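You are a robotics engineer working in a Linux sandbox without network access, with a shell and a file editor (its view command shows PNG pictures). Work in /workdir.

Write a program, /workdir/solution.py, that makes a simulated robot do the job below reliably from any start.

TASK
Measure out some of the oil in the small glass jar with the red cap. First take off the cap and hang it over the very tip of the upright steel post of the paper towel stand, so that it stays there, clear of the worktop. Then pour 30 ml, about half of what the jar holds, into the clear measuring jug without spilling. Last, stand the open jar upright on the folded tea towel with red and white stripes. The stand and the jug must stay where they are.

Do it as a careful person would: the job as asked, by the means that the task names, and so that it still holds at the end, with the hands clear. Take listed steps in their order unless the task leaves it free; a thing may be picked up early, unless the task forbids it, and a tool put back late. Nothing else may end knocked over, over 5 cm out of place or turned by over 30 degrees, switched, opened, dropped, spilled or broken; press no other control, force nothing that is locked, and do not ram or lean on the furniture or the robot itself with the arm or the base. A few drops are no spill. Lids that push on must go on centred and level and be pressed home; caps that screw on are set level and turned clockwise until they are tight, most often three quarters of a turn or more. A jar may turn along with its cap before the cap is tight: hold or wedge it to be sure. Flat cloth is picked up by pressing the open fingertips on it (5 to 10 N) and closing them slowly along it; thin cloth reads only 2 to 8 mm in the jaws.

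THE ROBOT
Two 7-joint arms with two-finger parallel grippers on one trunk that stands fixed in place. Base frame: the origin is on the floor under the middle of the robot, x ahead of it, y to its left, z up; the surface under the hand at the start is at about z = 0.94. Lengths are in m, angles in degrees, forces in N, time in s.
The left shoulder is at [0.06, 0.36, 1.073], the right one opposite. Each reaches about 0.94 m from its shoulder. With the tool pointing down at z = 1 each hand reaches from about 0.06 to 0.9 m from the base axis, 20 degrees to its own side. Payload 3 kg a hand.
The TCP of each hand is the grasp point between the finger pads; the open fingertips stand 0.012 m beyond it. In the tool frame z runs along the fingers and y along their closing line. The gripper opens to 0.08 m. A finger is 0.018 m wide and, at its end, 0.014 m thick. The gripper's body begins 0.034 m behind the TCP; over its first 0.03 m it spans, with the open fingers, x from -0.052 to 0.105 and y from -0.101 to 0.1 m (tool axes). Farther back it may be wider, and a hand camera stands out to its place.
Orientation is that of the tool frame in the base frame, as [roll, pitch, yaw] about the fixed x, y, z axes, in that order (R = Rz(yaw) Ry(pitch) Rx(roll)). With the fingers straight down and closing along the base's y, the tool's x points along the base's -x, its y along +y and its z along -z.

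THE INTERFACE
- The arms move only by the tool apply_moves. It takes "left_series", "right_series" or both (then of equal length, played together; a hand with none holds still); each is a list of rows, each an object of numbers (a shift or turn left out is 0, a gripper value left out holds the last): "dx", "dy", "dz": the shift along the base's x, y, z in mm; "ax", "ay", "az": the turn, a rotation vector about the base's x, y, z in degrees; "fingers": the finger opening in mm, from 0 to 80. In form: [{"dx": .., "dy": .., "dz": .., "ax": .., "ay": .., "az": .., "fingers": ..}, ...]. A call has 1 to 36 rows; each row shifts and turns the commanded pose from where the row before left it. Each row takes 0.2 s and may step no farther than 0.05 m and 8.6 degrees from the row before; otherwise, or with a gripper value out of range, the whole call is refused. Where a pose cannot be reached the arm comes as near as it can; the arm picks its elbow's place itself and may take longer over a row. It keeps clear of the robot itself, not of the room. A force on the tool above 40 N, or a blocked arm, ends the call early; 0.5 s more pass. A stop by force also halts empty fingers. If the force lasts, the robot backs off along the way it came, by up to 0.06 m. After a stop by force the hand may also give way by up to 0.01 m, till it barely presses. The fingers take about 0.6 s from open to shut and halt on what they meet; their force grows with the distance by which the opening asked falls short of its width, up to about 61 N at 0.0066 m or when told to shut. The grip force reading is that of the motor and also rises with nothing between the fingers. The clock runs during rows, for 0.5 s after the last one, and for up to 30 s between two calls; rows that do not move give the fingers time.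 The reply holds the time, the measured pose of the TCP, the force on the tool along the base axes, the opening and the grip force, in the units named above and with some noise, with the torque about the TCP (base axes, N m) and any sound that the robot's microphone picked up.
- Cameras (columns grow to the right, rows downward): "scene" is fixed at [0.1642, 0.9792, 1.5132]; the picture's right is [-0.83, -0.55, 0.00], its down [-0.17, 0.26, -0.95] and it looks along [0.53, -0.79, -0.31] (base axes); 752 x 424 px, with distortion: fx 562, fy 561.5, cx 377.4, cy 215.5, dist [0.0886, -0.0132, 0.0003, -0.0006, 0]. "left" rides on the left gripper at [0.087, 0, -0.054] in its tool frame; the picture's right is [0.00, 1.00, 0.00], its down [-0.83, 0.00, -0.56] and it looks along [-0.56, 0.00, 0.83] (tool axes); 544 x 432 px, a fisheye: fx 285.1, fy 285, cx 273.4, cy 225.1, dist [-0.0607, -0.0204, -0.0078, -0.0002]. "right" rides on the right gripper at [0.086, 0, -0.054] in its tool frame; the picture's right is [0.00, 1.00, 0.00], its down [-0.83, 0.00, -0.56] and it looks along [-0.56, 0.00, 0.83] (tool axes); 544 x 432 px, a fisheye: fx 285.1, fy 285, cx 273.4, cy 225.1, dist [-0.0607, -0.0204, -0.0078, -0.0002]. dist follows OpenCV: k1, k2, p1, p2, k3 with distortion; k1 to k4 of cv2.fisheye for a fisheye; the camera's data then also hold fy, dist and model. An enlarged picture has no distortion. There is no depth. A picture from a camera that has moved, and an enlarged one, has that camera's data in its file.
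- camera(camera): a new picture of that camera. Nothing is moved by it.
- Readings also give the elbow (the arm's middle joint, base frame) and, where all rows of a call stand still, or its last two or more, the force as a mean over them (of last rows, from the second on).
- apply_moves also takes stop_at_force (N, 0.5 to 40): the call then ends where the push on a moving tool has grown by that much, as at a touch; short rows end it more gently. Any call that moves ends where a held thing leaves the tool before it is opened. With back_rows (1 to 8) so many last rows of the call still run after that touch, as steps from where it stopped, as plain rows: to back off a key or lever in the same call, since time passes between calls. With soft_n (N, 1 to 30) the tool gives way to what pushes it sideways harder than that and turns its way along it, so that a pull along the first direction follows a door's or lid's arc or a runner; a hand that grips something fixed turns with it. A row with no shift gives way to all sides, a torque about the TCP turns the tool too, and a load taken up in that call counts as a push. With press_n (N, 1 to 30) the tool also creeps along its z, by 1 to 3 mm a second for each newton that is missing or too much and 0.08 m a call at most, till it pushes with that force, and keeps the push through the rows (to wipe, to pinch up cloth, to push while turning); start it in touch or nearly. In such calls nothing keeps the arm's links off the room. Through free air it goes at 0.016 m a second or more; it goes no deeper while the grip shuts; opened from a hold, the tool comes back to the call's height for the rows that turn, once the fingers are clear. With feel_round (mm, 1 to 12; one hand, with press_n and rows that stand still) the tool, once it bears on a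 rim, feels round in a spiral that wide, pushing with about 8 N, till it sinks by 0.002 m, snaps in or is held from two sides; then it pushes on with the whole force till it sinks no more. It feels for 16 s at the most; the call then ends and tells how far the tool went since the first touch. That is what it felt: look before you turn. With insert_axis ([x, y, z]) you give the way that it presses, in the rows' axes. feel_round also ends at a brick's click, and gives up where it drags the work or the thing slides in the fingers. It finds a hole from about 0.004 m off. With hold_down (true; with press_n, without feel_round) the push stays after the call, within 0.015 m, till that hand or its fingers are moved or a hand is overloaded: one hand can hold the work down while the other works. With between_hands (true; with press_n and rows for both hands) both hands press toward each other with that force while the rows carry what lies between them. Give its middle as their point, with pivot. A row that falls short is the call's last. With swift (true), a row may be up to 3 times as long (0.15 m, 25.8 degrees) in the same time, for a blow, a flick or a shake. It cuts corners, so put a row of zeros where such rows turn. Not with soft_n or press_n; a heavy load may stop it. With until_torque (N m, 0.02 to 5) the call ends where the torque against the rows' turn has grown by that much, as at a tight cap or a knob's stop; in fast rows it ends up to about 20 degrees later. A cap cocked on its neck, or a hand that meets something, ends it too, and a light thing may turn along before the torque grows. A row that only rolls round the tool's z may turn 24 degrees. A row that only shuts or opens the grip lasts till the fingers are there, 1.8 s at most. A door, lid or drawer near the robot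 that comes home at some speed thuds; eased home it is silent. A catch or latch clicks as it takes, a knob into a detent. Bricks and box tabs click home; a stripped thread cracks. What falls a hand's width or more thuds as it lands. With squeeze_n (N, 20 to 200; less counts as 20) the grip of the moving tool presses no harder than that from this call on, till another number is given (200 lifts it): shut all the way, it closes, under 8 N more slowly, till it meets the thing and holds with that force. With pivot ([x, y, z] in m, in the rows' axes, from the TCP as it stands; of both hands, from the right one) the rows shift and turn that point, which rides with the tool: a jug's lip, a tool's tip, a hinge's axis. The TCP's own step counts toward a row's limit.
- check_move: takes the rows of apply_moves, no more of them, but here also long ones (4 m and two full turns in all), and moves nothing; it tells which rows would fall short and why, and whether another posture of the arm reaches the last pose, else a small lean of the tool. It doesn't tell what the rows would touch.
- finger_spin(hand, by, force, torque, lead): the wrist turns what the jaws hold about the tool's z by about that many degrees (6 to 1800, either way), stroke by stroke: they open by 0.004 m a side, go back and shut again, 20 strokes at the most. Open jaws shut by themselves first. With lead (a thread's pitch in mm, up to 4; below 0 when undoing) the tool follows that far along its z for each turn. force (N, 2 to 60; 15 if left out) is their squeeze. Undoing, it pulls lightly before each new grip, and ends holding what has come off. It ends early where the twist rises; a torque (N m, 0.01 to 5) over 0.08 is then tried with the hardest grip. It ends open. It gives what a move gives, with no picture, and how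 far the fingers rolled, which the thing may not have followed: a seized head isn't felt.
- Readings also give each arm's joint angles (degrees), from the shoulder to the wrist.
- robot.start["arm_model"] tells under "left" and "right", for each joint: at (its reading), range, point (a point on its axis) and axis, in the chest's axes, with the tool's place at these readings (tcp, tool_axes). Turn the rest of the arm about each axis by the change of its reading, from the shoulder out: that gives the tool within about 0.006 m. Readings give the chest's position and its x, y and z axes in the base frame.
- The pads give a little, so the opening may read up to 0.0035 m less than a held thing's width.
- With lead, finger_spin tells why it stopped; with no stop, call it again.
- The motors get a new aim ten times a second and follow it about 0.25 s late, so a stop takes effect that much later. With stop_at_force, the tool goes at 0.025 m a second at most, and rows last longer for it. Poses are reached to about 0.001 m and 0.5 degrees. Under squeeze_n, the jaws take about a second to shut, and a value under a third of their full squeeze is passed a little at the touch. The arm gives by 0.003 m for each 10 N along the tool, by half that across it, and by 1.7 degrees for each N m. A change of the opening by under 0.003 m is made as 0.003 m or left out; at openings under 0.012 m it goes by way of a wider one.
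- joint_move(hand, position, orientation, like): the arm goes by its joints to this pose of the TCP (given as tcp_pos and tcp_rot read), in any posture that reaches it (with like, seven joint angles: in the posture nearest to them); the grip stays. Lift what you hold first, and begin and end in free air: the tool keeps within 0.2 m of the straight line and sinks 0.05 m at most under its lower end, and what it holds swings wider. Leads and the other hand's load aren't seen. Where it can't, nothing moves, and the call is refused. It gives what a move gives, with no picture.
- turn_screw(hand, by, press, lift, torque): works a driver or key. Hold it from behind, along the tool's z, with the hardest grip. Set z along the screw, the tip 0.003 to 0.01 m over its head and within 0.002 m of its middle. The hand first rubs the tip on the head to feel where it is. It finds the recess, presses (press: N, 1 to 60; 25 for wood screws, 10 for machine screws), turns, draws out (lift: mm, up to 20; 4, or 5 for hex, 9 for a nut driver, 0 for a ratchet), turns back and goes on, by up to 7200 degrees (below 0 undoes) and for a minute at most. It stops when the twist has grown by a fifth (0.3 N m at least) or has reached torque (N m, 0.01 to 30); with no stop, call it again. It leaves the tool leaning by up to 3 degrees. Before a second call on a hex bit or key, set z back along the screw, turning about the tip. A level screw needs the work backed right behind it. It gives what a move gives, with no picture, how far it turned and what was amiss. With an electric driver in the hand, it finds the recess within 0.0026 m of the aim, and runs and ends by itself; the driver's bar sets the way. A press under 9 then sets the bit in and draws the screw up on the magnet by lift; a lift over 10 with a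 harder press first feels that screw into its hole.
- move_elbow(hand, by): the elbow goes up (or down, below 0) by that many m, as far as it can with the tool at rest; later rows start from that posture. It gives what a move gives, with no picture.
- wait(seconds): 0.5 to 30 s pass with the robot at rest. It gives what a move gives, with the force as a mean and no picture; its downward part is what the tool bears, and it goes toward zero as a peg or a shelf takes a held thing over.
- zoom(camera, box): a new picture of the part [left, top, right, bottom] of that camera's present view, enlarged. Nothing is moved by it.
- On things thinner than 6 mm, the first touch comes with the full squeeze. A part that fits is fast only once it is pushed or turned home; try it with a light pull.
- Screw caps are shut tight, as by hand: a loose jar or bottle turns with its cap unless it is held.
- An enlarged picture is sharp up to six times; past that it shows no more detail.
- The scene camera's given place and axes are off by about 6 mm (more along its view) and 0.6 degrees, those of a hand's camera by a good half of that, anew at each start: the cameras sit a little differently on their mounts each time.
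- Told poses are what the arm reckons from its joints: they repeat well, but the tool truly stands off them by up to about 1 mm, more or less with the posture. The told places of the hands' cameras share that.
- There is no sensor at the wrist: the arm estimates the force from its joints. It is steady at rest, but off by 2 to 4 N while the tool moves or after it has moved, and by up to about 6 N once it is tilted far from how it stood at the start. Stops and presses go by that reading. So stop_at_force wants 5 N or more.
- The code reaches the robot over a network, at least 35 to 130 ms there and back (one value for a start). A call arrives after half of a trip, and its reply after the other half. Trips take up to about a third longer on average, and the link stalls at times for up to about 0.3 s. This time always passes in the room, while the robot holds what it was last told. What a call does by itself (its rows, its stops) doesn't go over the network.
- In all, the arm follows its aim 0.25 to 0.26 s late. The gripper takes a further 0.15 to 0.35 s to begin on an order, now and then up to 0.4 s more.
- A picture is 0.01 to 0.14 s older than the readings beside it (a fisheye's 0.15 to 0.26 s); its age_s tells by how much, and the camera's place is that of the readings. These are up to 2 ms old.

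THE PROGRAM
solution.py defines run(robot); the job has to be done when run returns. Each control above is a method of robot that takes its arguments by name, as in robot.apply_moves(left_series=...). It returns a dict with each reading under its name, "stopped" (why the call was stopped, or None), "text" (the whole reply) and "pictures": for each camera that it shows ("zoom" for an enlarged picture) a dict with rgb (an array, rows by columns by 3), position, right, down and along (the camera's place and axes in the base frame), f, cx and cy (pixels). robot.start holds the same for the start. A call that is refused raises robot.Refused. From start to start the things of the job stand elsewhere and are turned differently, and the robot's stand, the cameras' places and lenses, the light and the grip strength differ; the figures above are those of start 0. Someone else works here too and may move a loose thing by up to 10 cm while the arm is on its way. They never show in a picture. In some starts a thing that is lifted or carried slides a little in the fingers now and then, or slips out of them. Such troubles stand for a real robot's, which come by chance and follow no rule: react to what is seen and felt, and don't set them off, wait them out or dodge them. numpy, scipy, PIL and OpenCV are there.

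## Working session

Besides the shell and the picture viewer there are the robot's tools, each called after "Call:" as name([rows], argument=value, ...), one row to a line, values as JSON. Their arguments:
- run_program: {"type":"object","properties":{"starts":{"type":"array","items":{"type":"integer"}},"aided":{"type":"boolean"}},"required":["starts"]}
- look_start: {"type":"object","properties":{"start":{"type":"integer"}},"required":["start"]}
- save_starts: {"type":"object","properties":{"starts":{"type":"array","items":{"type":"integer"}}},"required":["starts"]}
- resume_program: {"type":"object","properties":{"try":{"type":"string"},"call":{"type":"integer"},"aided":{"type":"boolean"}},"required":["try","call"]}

Start 0 reads:
time_s: 0.0
left_tcp_pos: [0.4275, 0.2296, 1.413]
left_tcp_rot: [180.0, 0.0, 180.0]
left_contact_force: [0.0, 0.0, 0.0]
left_ft_torque: [0.0, 0.0, 0.0]
left_grip_width: 0.08
left_finger_force: 0.0
left_joint angles: [9.8, -18.8, 6.8, 86.5, 2.4, 112.2, 17.1]
left_elbow: [0.0341, 0.355, 1.399]
right_tcp_pos: [0.4065, -0.0623, 1.3736]
right_tcp_rot: [-180.0, 0.0, 179.9]
right_contact_force: [0.0, 0.0, 0.0]
right_ft_torque: [0.0, 0.0, 0.0]
right_grip_width: 0.08
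right_finger_force: 0.0
right_joint angles: [30.4, -11.1, 8.6, 85.5, 1.7, 105.5, 39.3]
right_elbow: [0.07, -0.3399, 1.3992]
chest position: [-0.0, -0.0, 1.073]
chest axes: [[1.0, -0.0004, 0.0], [0.0004, 1.0, 0.0], [0.0, 0.0, 1.0]]
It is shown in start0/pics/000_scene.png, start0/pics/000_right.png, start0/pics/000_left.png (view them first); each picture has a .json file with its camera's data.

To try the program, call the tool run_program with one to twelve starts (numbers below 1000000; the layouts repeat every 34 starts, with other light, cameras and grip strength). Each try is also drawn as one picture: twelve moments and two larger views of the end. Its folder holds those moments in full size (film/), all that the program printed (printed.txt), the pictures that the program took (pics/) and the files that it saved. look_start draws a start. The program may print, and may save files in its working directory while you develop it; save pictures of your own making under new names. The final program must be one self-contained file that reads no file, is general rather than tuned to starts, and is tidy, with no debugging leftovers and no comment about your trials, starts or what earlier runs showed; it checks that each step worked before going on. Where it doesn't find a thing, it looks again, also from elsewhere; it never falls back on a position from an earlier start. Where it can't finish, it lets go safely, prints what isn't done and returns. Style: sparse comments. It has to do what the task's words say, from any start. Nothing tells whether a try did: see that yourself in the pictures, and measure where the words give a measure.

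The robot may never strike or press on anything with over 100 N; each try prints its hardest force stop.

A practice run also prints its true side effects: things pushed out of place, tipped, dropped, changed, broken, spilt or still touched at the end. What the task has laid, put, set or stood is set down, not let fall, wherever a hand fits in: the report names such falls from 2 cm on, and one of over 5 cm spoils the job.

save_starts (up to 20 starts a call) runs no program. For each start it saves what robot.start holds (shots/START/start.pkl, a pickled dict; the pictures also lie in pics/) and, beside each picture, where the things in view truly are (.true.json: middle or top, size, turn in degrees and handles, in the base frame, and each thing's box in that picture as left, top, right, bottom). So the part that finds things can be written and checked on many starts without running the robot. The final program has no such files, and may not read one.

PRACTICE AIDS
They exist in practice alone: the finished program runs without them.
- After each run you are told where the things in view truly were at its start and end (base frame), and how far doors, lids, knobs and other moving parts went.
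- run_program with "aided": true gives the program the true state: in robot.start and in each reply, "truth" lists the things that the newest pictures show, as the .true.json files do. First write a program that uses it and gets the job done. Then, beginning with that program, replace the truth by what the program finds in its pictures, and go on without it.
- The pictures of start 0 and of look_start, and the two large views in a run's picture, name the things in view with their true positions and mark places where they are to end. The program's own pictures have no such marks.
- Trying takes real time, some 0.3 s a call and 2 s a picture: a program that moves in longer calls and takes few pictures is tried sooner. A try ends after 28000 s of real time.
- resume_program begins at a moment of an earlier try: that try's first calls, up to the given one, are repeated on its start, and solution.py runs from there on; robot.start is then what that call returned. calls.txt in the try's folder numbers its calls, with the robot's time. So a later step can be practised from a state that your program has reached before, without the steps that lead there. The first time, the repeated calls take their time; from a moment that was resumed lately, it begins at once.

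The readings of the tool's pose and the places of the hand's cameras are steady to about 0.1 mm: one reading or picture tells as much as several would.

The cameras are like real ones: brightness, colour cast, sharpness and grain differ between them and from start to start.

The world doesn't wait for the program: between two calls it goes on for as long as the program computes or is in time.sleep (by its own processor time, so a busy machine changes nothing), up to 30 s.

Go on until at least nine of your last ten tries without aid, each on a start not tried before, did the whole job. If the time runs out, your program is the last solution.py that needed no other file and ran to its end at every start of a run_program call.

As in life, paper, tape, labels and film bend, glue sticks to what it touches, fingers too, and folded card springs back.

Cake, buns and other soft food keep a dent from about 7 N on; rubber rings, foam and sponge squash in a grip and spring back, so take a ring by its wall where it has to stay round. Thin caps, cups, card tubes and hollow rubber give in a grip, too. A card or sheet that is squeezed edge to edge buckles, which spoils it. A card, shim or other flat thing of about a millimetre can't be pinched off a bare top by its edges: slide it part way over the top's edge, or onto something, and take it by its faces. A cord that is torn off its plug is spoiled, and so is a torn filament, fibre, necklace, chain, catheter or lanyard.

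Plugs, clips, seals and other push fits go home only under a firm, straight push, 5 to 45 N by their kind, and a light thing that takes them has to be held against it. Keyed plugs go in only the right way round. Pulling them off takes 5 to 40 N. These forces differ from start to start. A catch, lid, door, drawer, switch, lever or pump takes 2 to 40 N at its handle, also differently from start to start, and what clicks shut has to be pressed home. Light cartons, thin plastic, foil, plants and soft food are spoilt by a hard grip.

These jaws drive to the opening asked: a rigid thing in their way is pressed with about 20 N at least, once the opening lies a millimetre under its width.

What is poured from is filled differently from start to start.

```bash
cd /workdir; ls -laR . | head -50; cat start0/pics/*.json; nproc; free -g; python3 -c "import numpy, scipy, cv2, sys; print(numpy.__version__, scipy.__version__, cv2.__version__, sys.version)"
```

```text
.:
total 16
drwxr-xr-x  4 agent agent 4096 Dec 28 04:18 .
drwxr-xr-x 22 root  root  4096 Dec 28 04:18 ..
drwxr-xr-x  2 agent agent 4096 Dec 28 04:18 pics
drwxr-xr-x  3 agent agent 4096 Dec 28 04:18 start0

./pics:
total 8
drwxr-xr-x 2 agent agent 4096 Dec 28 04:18 .
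drwxr-xr-x 4 agent agent 4096 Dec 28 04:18 ..

./start0:
total 12
drwxr-xr-x 3 agent agent 4096 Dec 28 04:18 .
drwxr-xr-x 4 agent agent 4096 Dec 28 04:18 ..
drwxr-xr-x 2 agent agent 4096 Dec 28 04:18 pics

./start0/pics:
total 1128
drwxr-xr-x 2 agent agent   4096 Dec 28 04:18 .
drwxr-xr-x 3 agent agent   4096 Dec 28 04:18 ..
-rw-r--r-- 1 agent agent    275 Jan  1  1970 000_left.json
-rw-r--r-- 1 agent agent 314542 Jan  1  1970 000_left.png
-rw-r--r-- 1 agent agent    275 Jan  1  1970 000_right.json
-rw-r--r-- 1 agent agent 330151 Jan  1  1970 000_right.png
-rw-r--r-- 1 agent agent    278 Jan  1  1970 000_scene.json
-rw-r--r-- 1 agent agent 487097 Jan  1  1970 000_scene.png
{"position": [0.3414, 0.2304, 1.4669], "right": [0.0017, 1.0, 0.0001], "down": [0.8266, -0.0015, 0.5628], "along": [0.5628, -0.0008, -0.8266], "f": 285.1, "cx": 273.4, "cy": 225.1, "fy": 285.0, "dist": [-0.0607, -0.0204, -0.0078, -0.0002], "model": "fisheye", "age_s": 0.238}{"position": [0.3207, -0.0622, 1.4278], "right": [0.0022, 1.0, -0.0006], "down": [0.827, -0.0016, 0.5621], "along": [0.5621, -0.0016, -0.827], "f": 285.1, "cx": 273.4, "cy": 225.1, "fy": 285.0, "dist": [-0.0607, -0.0204, -0.0078, -0.0002], "model": "fisheye", "age_s": 0.248}{"position": [0.1642, 0.9792, 1.5132], "right": [-0.8328, -0.5535, 0.0], "down": [-0.1736, 0.2613, -0.9495], "along": [0.5256, -0.7908, -0.3137], "f": 562.0, "cx": 377.4, "cy": 215.5, "fy": 561.5, "dist": [0.0886, -0.0132, 0.0003, -0.0006, 0], "model": "radial", "age_s": 0.084}2
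               total        used        free      shared  buff/cache   available
Mem:               3           0           3           0           0           3
Swap:              0           0           0
2.3.5 1.16.1 4.12.0 3.13.15 (main, Aug  5 2026, 12:25:43) [GCC 15.3.0]
```

View /workdir/start0/pics/000_scene.png

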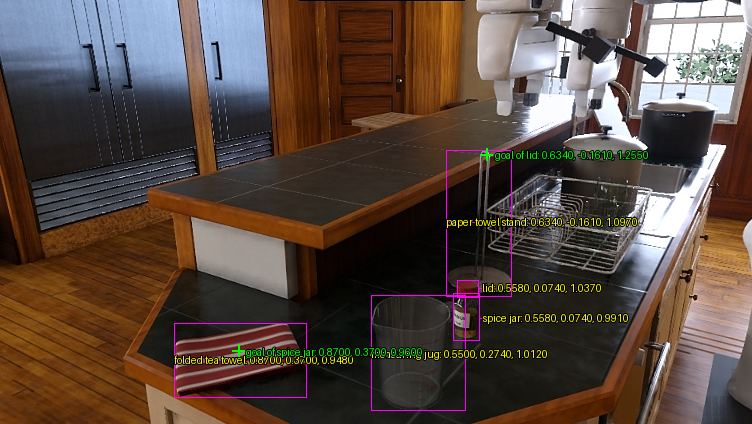

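View /workdir/start0/pics/000_right.png

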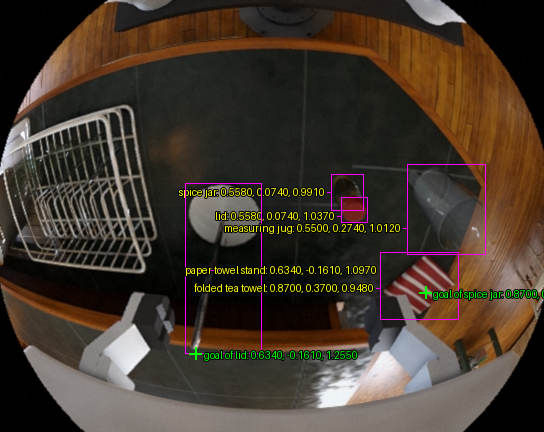

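View /workdir/start0/pics/000_left.png

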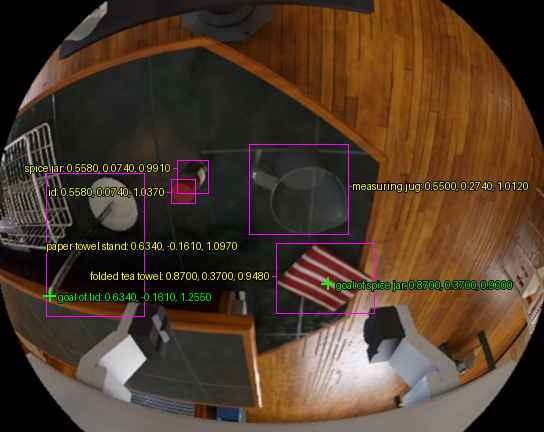

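Call:
save_starts(starts=[0,1,2,3,4,5,6,7,8,9,10,11,12,13,14,15,16,17,18,19])

```text
shots/0: start.pkl, pics/000_scene.true.json, pics/000_right.true.json, pics/000_left.true.json
shots/1: start.pkl, pics/000_scene.true.json, pics/000_right.true.json, pics/000_left.true.json
shots/2: start.pkl, pics/000_scene.true.json, pics/000_right.true.json, pics/000_left.true.json
shots/3: start.pkl, pics/000_scene.true.json, pics/000_right.true.json, pics/000_left.true.json
shots/4: start.pkl, pics/000_scene.true.json, pics/000_right.true.json, pics/000_left.true.json
shots/5: start.pkl, pics/000_scene.true.json, pics/000_right.true.json, pics/000_left.true.json
shots/6: start.pkl, pics/000_scene.true.json, pics/000_right.true.json, pics/000_left.true.json
shots/7: start.pkl, pics/000_scene.true.json, pics/000_right.true.json, pics/000_left.true.json
shots/8: start.pkl, pics/000_scene.true.json, pics/000_right.true.json, pics/000_left.true.json
shots/9: start.pkl, pics/000_scene.true.json, pics/000_right.true.json, pics/000_left.true.json
shots/10: start.pkl, pics/000_scene.true.json, pics/000_right.true.json, pics/000_left.true.json
shots/11: start.pkl, pics/000_scene.true.json, pics/000_right.true.json, pics/000_left.true.json
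shots/12: start.pkl, pics/000_scene.true.json, pics/000_right.true.json, pics/000_left.true.json
shots/13: start.pkl, pics/000_scene.true.json, pics/000_right.true.json, pics/000_left.true.json
shots/14: start.pkl, pics/000_scene.true.json, pics/000_right.true.json, pics/000_left.true.json
shots/15: start.pkl, pics/000_scene.true.json, pics/000_right.true.json, pics/000_left.true.json
shots/16: start.pkl, pics/000_scene.true.json, pics/000_right.true.json, pics/000_left.true.json
shots/17: start.pkl, pics/000_scene.true.json, pics/000_right.true.json, pics/000_left.true.json
shots/18: start.pkl, pics/000_scene.true.json, pics/000_right.true.json, pics/000_left.true.json
shots/19: start.pkl, pics/000_scene.true.json, pics/000_right.true.json, pics/000_left.true.json
```

Call:
save_starts(starts=[20,21,22,23,24,25,26,27,28,29,30,31,32,33,34,35,36,37,38,39])

```text
shots/20: start.pkl, pics/000_scene.true.json, pics/000_right.true.json, pics/000_left.true.json
shots/21: start.pkl, pics/000_scene.true.json, pics/000_right.true.json, pics/000_left.true.json
shots/22: start.pkl, pics/000_scene.true.json, pics/000_right.true.json, pics/000_left.true.json
shots/23: start.pkl, pics/000_scene.true.json, pics/000_right.true.json, pics/000_left.true.json
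shots/24: start.pkl, pics/000_scene.true.json, pics/000_right.true.json, pics/000_left.true.json
shots/25: start.pkl, pics/000_scene.true.json, pics/000_right.true.json, pics/000_left.true.json
shots/26: start.pkl, pics/000_scene.true.json, pics/000_right.true.json, pics/000_left.true.json
shots/27: start.pkl, pics/000_scene.true.json, pics/000_right.true.json, pics/000_left.true.json
shots/28: start.pkl, pics/000_scene.true.json, pics/000_right.true.json, pics/000_left.true.json
shots/29: start.pkl, pics/000_scene.true.json, pics/000_right.true.json, pics/000_left.true.json
shots/30: start.pkl, pics/000_scene.true.json, pics/000_right.true.json, pics/000_left.true.json
shots/31: start.pkl, pics/000_scene.true.json, pics/000_right.true.json, pics/000_left.true.json
shots/32: start.pkl, pics/000_scene.true.json, pics/000_right.true.json, pics/000_left.true.json
shots/33: start.pkl, pics/000_scene.true.json, pics/000_right.true.json, pics/000_left.true.json
shots/34: start.pkl, pics/000_scene.true.json, pics/000_right.true.json, pics/000_left.true.json
shots/35: start.pkl, pics/000_scene.true.json, pics/000_right.true.json, pics/000_left.true.json
shots/36: start.pkl, pics/000_scene.true.json, pics/000_right.true.json, pics/000_left.true.json
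shots/37: start.pkl, pics/000_scene.true.json, pics/000_right.true.json, pics/000_left.true.json
shots/38: start.pkl, pics/000_scene.true.json, pics/000_right.true.json, pics/000_left.true.json
shots/39: start.pkl, pics/000_scene.true.json, pics/000_right.true.json, pics/000_left.true.json
```

```bash
cd /workdir; ls shots/0 shots/0/pics; for f in shots/0/pics/*.true.json; do echo $f; cat $f; echo; done; python3 -c "
import pickle
d=pickle.load(open('shots/0/start.pkl','rb'))
for k,v in d.items():
    if k=='pictures':
        for c,p in v.items(): print(c,{a:(b if a!='rgb' else b.shape) for a,b in p.items()})
    else: print(k,':',v)
"
```

```text
shots/0:
pics
start.pkl

shots/0/pics:
000_left.json
000_left.png
000_left.true.json
000_right.json
000_right.png
000_right.true.json
000_scene.json
000_scene.png
000_scene.true.json
shots/0/pics/000_left.true.json
{"time_s": 0.0, "things": [{"name": "spice jar", "centre": [0.558, 0.074, 0.991], "size": [0.046, 0.046, 0.103], "yaw": 145.0, "tilt": 0, "foot_top_z": [0.94, 1.043], "box": [177, 160, 208, 193]}, {"name": "lid", "centre": [0.558, 0.074, 1.037], "size": [0.039, 0.039, 0.018], "yaw": 145.0, "tilt": 0, "foot_top_z": [1.028, 1.046], "box": [171, 179, 195, 203]}, {"name": "paper towel stand", "centre": [0.634, -0.161, 1.097], "size": [0.15, 0.15, 0.314], "yaw": 150.0, "tilt": 0, "foot_top_z": [0.94, 1.254], "box": [46, 173, 144, 316]}, {"name": "measuring jug", "centre": [0.55, 0.274, 1.012], "size": [0.173, 0.12, 0.145], "yaw": -116.0, "tilt": 0, "foot_top_z": [0.94, 1.085], "handles": [[0.515, 0.201, 1.02]], "box": [249, 144, 348, 234]}, {"name": "folded tea towel", "centre": [0.87, 0.37, 0.948], "size": [0.166, 0.216, 0.017], "yaw": 144.0, "tilt": 0, "foot_top_z": [0.94, 0.957], "box": [276, 243, 374, 313]}]}
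shots/0/pics/000_right.true.json
{"time_s": 0.0, "things": [{"name": "spice jar", "centre": [0.558, 0.074, 0.991], "size": [0.046, 0.046, 0.103], "yaw": 145.0, "tilt": 0, "foot_top_z": [0.94, 1.043], "box": [331, 174, 363, 210]}, {"name": "lid", "centre": [0.558, 0.074, 1.037], "size": [0.039, 0.039, 0.018], "yaw": 145.0, "tilt": 0, "foot_top_z": [1.028, 1.046], "box": [341, 197, 367, 222]}, {"name": "paper towel stand", "centre": [0.634, -0.161, 1.097], "size": [0.15, 0.15, 0.314], "yaw": 150.0, "tilt": 0, "foot_top_z": [0.94, 1.254], "box": [185, 183, 261, 353]}, {"name": "measuring jug", "centre": [0.55, 0.274, 1.012], "size": [0.173, 0.12, 0.145], "yaw": -116.0, "tilt": 0, "foot_top_z": [0.94, 1.085], "handles": [[0.515, 0.201, 1.02]], "box": [407, 164, 485, 254]}, {"name": "folded tea towel", "centre": [0.87, 0.37, 0.948], "size": [0.166, 0.216, 0.017], "yaw": 144.0, "tilt": 0, "foot_top_z": [0.94, 0.957], "box": [380, 252, 458, 319]}]}
shots/0/pics/000_scene.true.json
{"time_s": 0.0, "things": [{"name": "spice jar", "centre": [0.558, 0.074, 0.991], "size": [0.046, 0.046, 0.103], "yaw": 145.0, "tilt": 0, "foot_top_z": [0.94, 1.043], "box": [453, 293, 479, 340]}, {"name": "lid", "centre": [0.558, 0.074, 1.037], "size": [0.039, 0.039, 0.018], "yaw": 145.0, "tilt": 0, "foot_top_z": [1.028, 1.046], "box": [457, 280, 478, 297]}, {"name": "paper towel stand", "centre": [0.634, -0.161, 1.097], "size": [0.15, 0.15, 0.314], "yaw": 150.0, "tilt": 0, "foot_top_z": [0.94, 1.254], "box": [446, 150, 511, 296]}, {"name": "measuring jug", "centre": [0.55, 0.274, 1.012], "size": [0.173, 0.12, 0.145], "yaw": -116.0, "tilt": 0, "foot_top_z": [0.94, 1.085], "handles": [[0.515, 0.201, 1.02]], "box": [371, 295, 465, 410]}, {"name": "folded tea towel", "centre": [0.87, 0.37, 0.948], "size":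 [0.166, 0.216, 0.017], "yaw": 144.0, "tilt": 0, "foot_top_z": [0.94, 0.957], "box": [174, 323, 306, 397]}]}
stopped : None
text : time_s: 0.0
left_tcp_pos: [0.4275, 0.2296, 1.413]
left_tcp_rot: [180.0, 0.0, 180.0]
left_contact_force: [0.0, 0.0, 0.0]
left_ft_torque: [0.0, 0.0, 0.0]
left_grip_width: 0.08
left_finger_force: 0.0
left_joint angles: [9.8, -18.8, 6.8, 86.5, 2.4, 112.2, 17.1]
left_elbow: [0.0341, 0.355, 1.399]
right_tcp_pos: [0.4065, -0.0623, 1.3736]
right_tcp_rot: [-180.0, 0.0, 179.9]
right_contact_force: [0.0, 0.0, 0.0]
right_ft_torque: [0.0, 0.0, 0.0]
right_grip_width: 0.08
right_finger_force: 0.0
right_joint angles: [30.4, -11.1, 8.6, 85.5, 1.7, 105.5, 39.3]
right_elbow: [0.07, -0.3399, 1.3992]
chest position: [-0.0, -0.0, 1.073]
chest axes: [[1.0, -0.0004, 0.0], [0.0004, 1.0, 0.0], [0.0, 0.0, 1.0]]
time_s : 0.0
left_tcp_pos : [0.4275, 0.2296, 1.413]
left_tcp_rot : [180.0, 0.0, 180.0]
left_contact_force : [0.0, 0.0, 0.0]
left_ft_torque : [0.0, 0.0, 0.0]
left_grip_width : 0.08
left_finger_force : 0.0
left_joint angles : [9.8, -18.8, 6.8, 86.5, 2.4, 112.2, 17.1]
left_elbow : [0.0341, 0.355, 1.399]
right_tcp_pos : [0.4065, -0.0623, 1.3736]
right_tcp_rot : [-180.0, 0.0, 179.9]
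right_contact_force : [0.0, 0.0, 0.0]
right_ft_torque : [0.0, 0.0, 0.0]
right_grip_width : 0.08
right_finger_force : 0.0
right_joint angles : [30.4, -11.1, 8.6, 85.5, 1.7, 105.5, 39.3]
right_elbow : [0.07, -0.3399, 1.3992]
chest position : [-0.0, -0.0, 1.073]
chest axes : [[1.0, -0.0004, 0.0], [0.0004, 1.0, 0.0], [0.0, 0.0, 1.0]]
scene {'position': array([0.1642, 0.9792, 1.5132]), 'right': array([-0.8328, -0.5535,  0.    ]), 'down': array([-0.1736,  0.2613, -0.9495]), 'along': array([ 0.5256, -0.7908, -0.3137]), 'f': 562.0, 'cx': 377.4, 'cy': 215.5, 'fy': 561.5, 'dist': array([ 0.0886, -0.0132,  0.0003, -0.0006,  0.    ]), 'model': 'radial', 'age_s': 0.084, 'rgb': (424, 752, 3)}
right {'position': array([ 0.3207, -0.0622,  1.4278]), 'right': array([ 2.2e-03,  1.0e+00, -6.0e-04]), 'down': array([ 0.827 , -0.0016,  0.5621]), 'along': array([ 0.5621, -0.0016, -0.827 ]), 'f': 285.1, 'cx': 273.4, 'cy': 225.1, 'fy': 285.0, 'dist': array([-0.0607, -0.0204, -0.0078, -0.0002]), 'model': 'fisheye', 'age_s': 0.248, 'rgb': (432, 544, 3)}
left {'position': array([0.3414, 0.2304, 1.4669]), 'right': array([1.7e-03, 1.0e+00, 1.0e-04]), 'down': array([ 0.8266, -0.0015,  0.5628]), 'along': array([ 5.628e-01, -8.000e-04, -8.266e-01]), 'f': 285.1, 'cx': 273.4, 'cy': 225.1, 'fy': 285.0, 'dist': array([-0.0607, -0.0204, -0.0078, -0.0002]), 'model': 'fisheye', 'age_s': 0.238, 'rgb': (432, 544, 3)}
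arm_model : {'left': {'at': [9.8, -18.83, 6.79, 86.47, 2.36, 112.23, 17.12], 'range': [[-164.0, 164.0], [-99.0, 99.0], [-164.0, 164.0], [6.0, 174.0], [-164.0, 164.0], [-33.0, 179.0], [-209.0, 119.0]], 'point': [[0.06, 0.36, 0.0], [0.06, 0.36, 0.0], [-0.0405, 0.3773, 0.2991], [0.0343, 0.3545, 0.3255], [0.3432, 0.2558, 0.547], [0.3432, 0.2558, 0.547], [0.4273, 0.2299, 0.44]], 'axis': [[0.0, 0.0, -1.0], [0.1701, 0.9854, 0.0], [0.318, -0.0549, -0.9465], [0.2792, 0.9595, 0.0382], [-0.8847, 0.2725, -0.3781], [0.2944, 0.9557, 0.0], [0.0002, -0.0001, 1.0]], 'slides': [False, False, False, False, False, False, False], 'tcp': [0.4273, 0.2299, 0.34], 'tool_axes': [[-1.0, 0.0, 0.0002], [0.0, 1.0, 0.0001], [-0.0002, 0.0001, -1.0]]}, 'right': {'at': [30.37, -11.1, 8.55, 85.52, 1.7, 105.5, 39.25], 'range': [[-164.0, 164.0], [-99.0, 99.0], [-164.0, 164.0], [6.0, 174.0], [-164.0, 164.0], [-33.0, 179.0], [-209.0, 119.0]], 'point': [[0.06, -0.36, 0.0], [0.06, -0.36, 0.0], [0.0075, -0.3908, 0.3101], [0.0704, -0.3397, 0.3258], [0.3385, -0.1177, 0.5076], [0.3385, -0.1177, 0.5076], [0.4066, -0.0621, 0.4006]], 'axis': [[0.0, 0.0, 1.0], [-0.5056, 0.8628, 0.0], [-0.1662, -0.0974, 0.9813], [-0.6259, 0.7794, -0.0286], [0.7467, 0.6094, 0.2666], [-0.6323, 0.7747, 0.0], [-0.0006, -0.0005, -1.0]], 'slides': [False, False, False, False, False, False, False], 'tcp': [0.4066, -0.0622, 0.3006], 'tool_axes': [[-1.0, 0.0006, 0.0006], [0.0006, 1.0, -0.0005], [-0.0006, -0.0005, -1.0]]}}
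```

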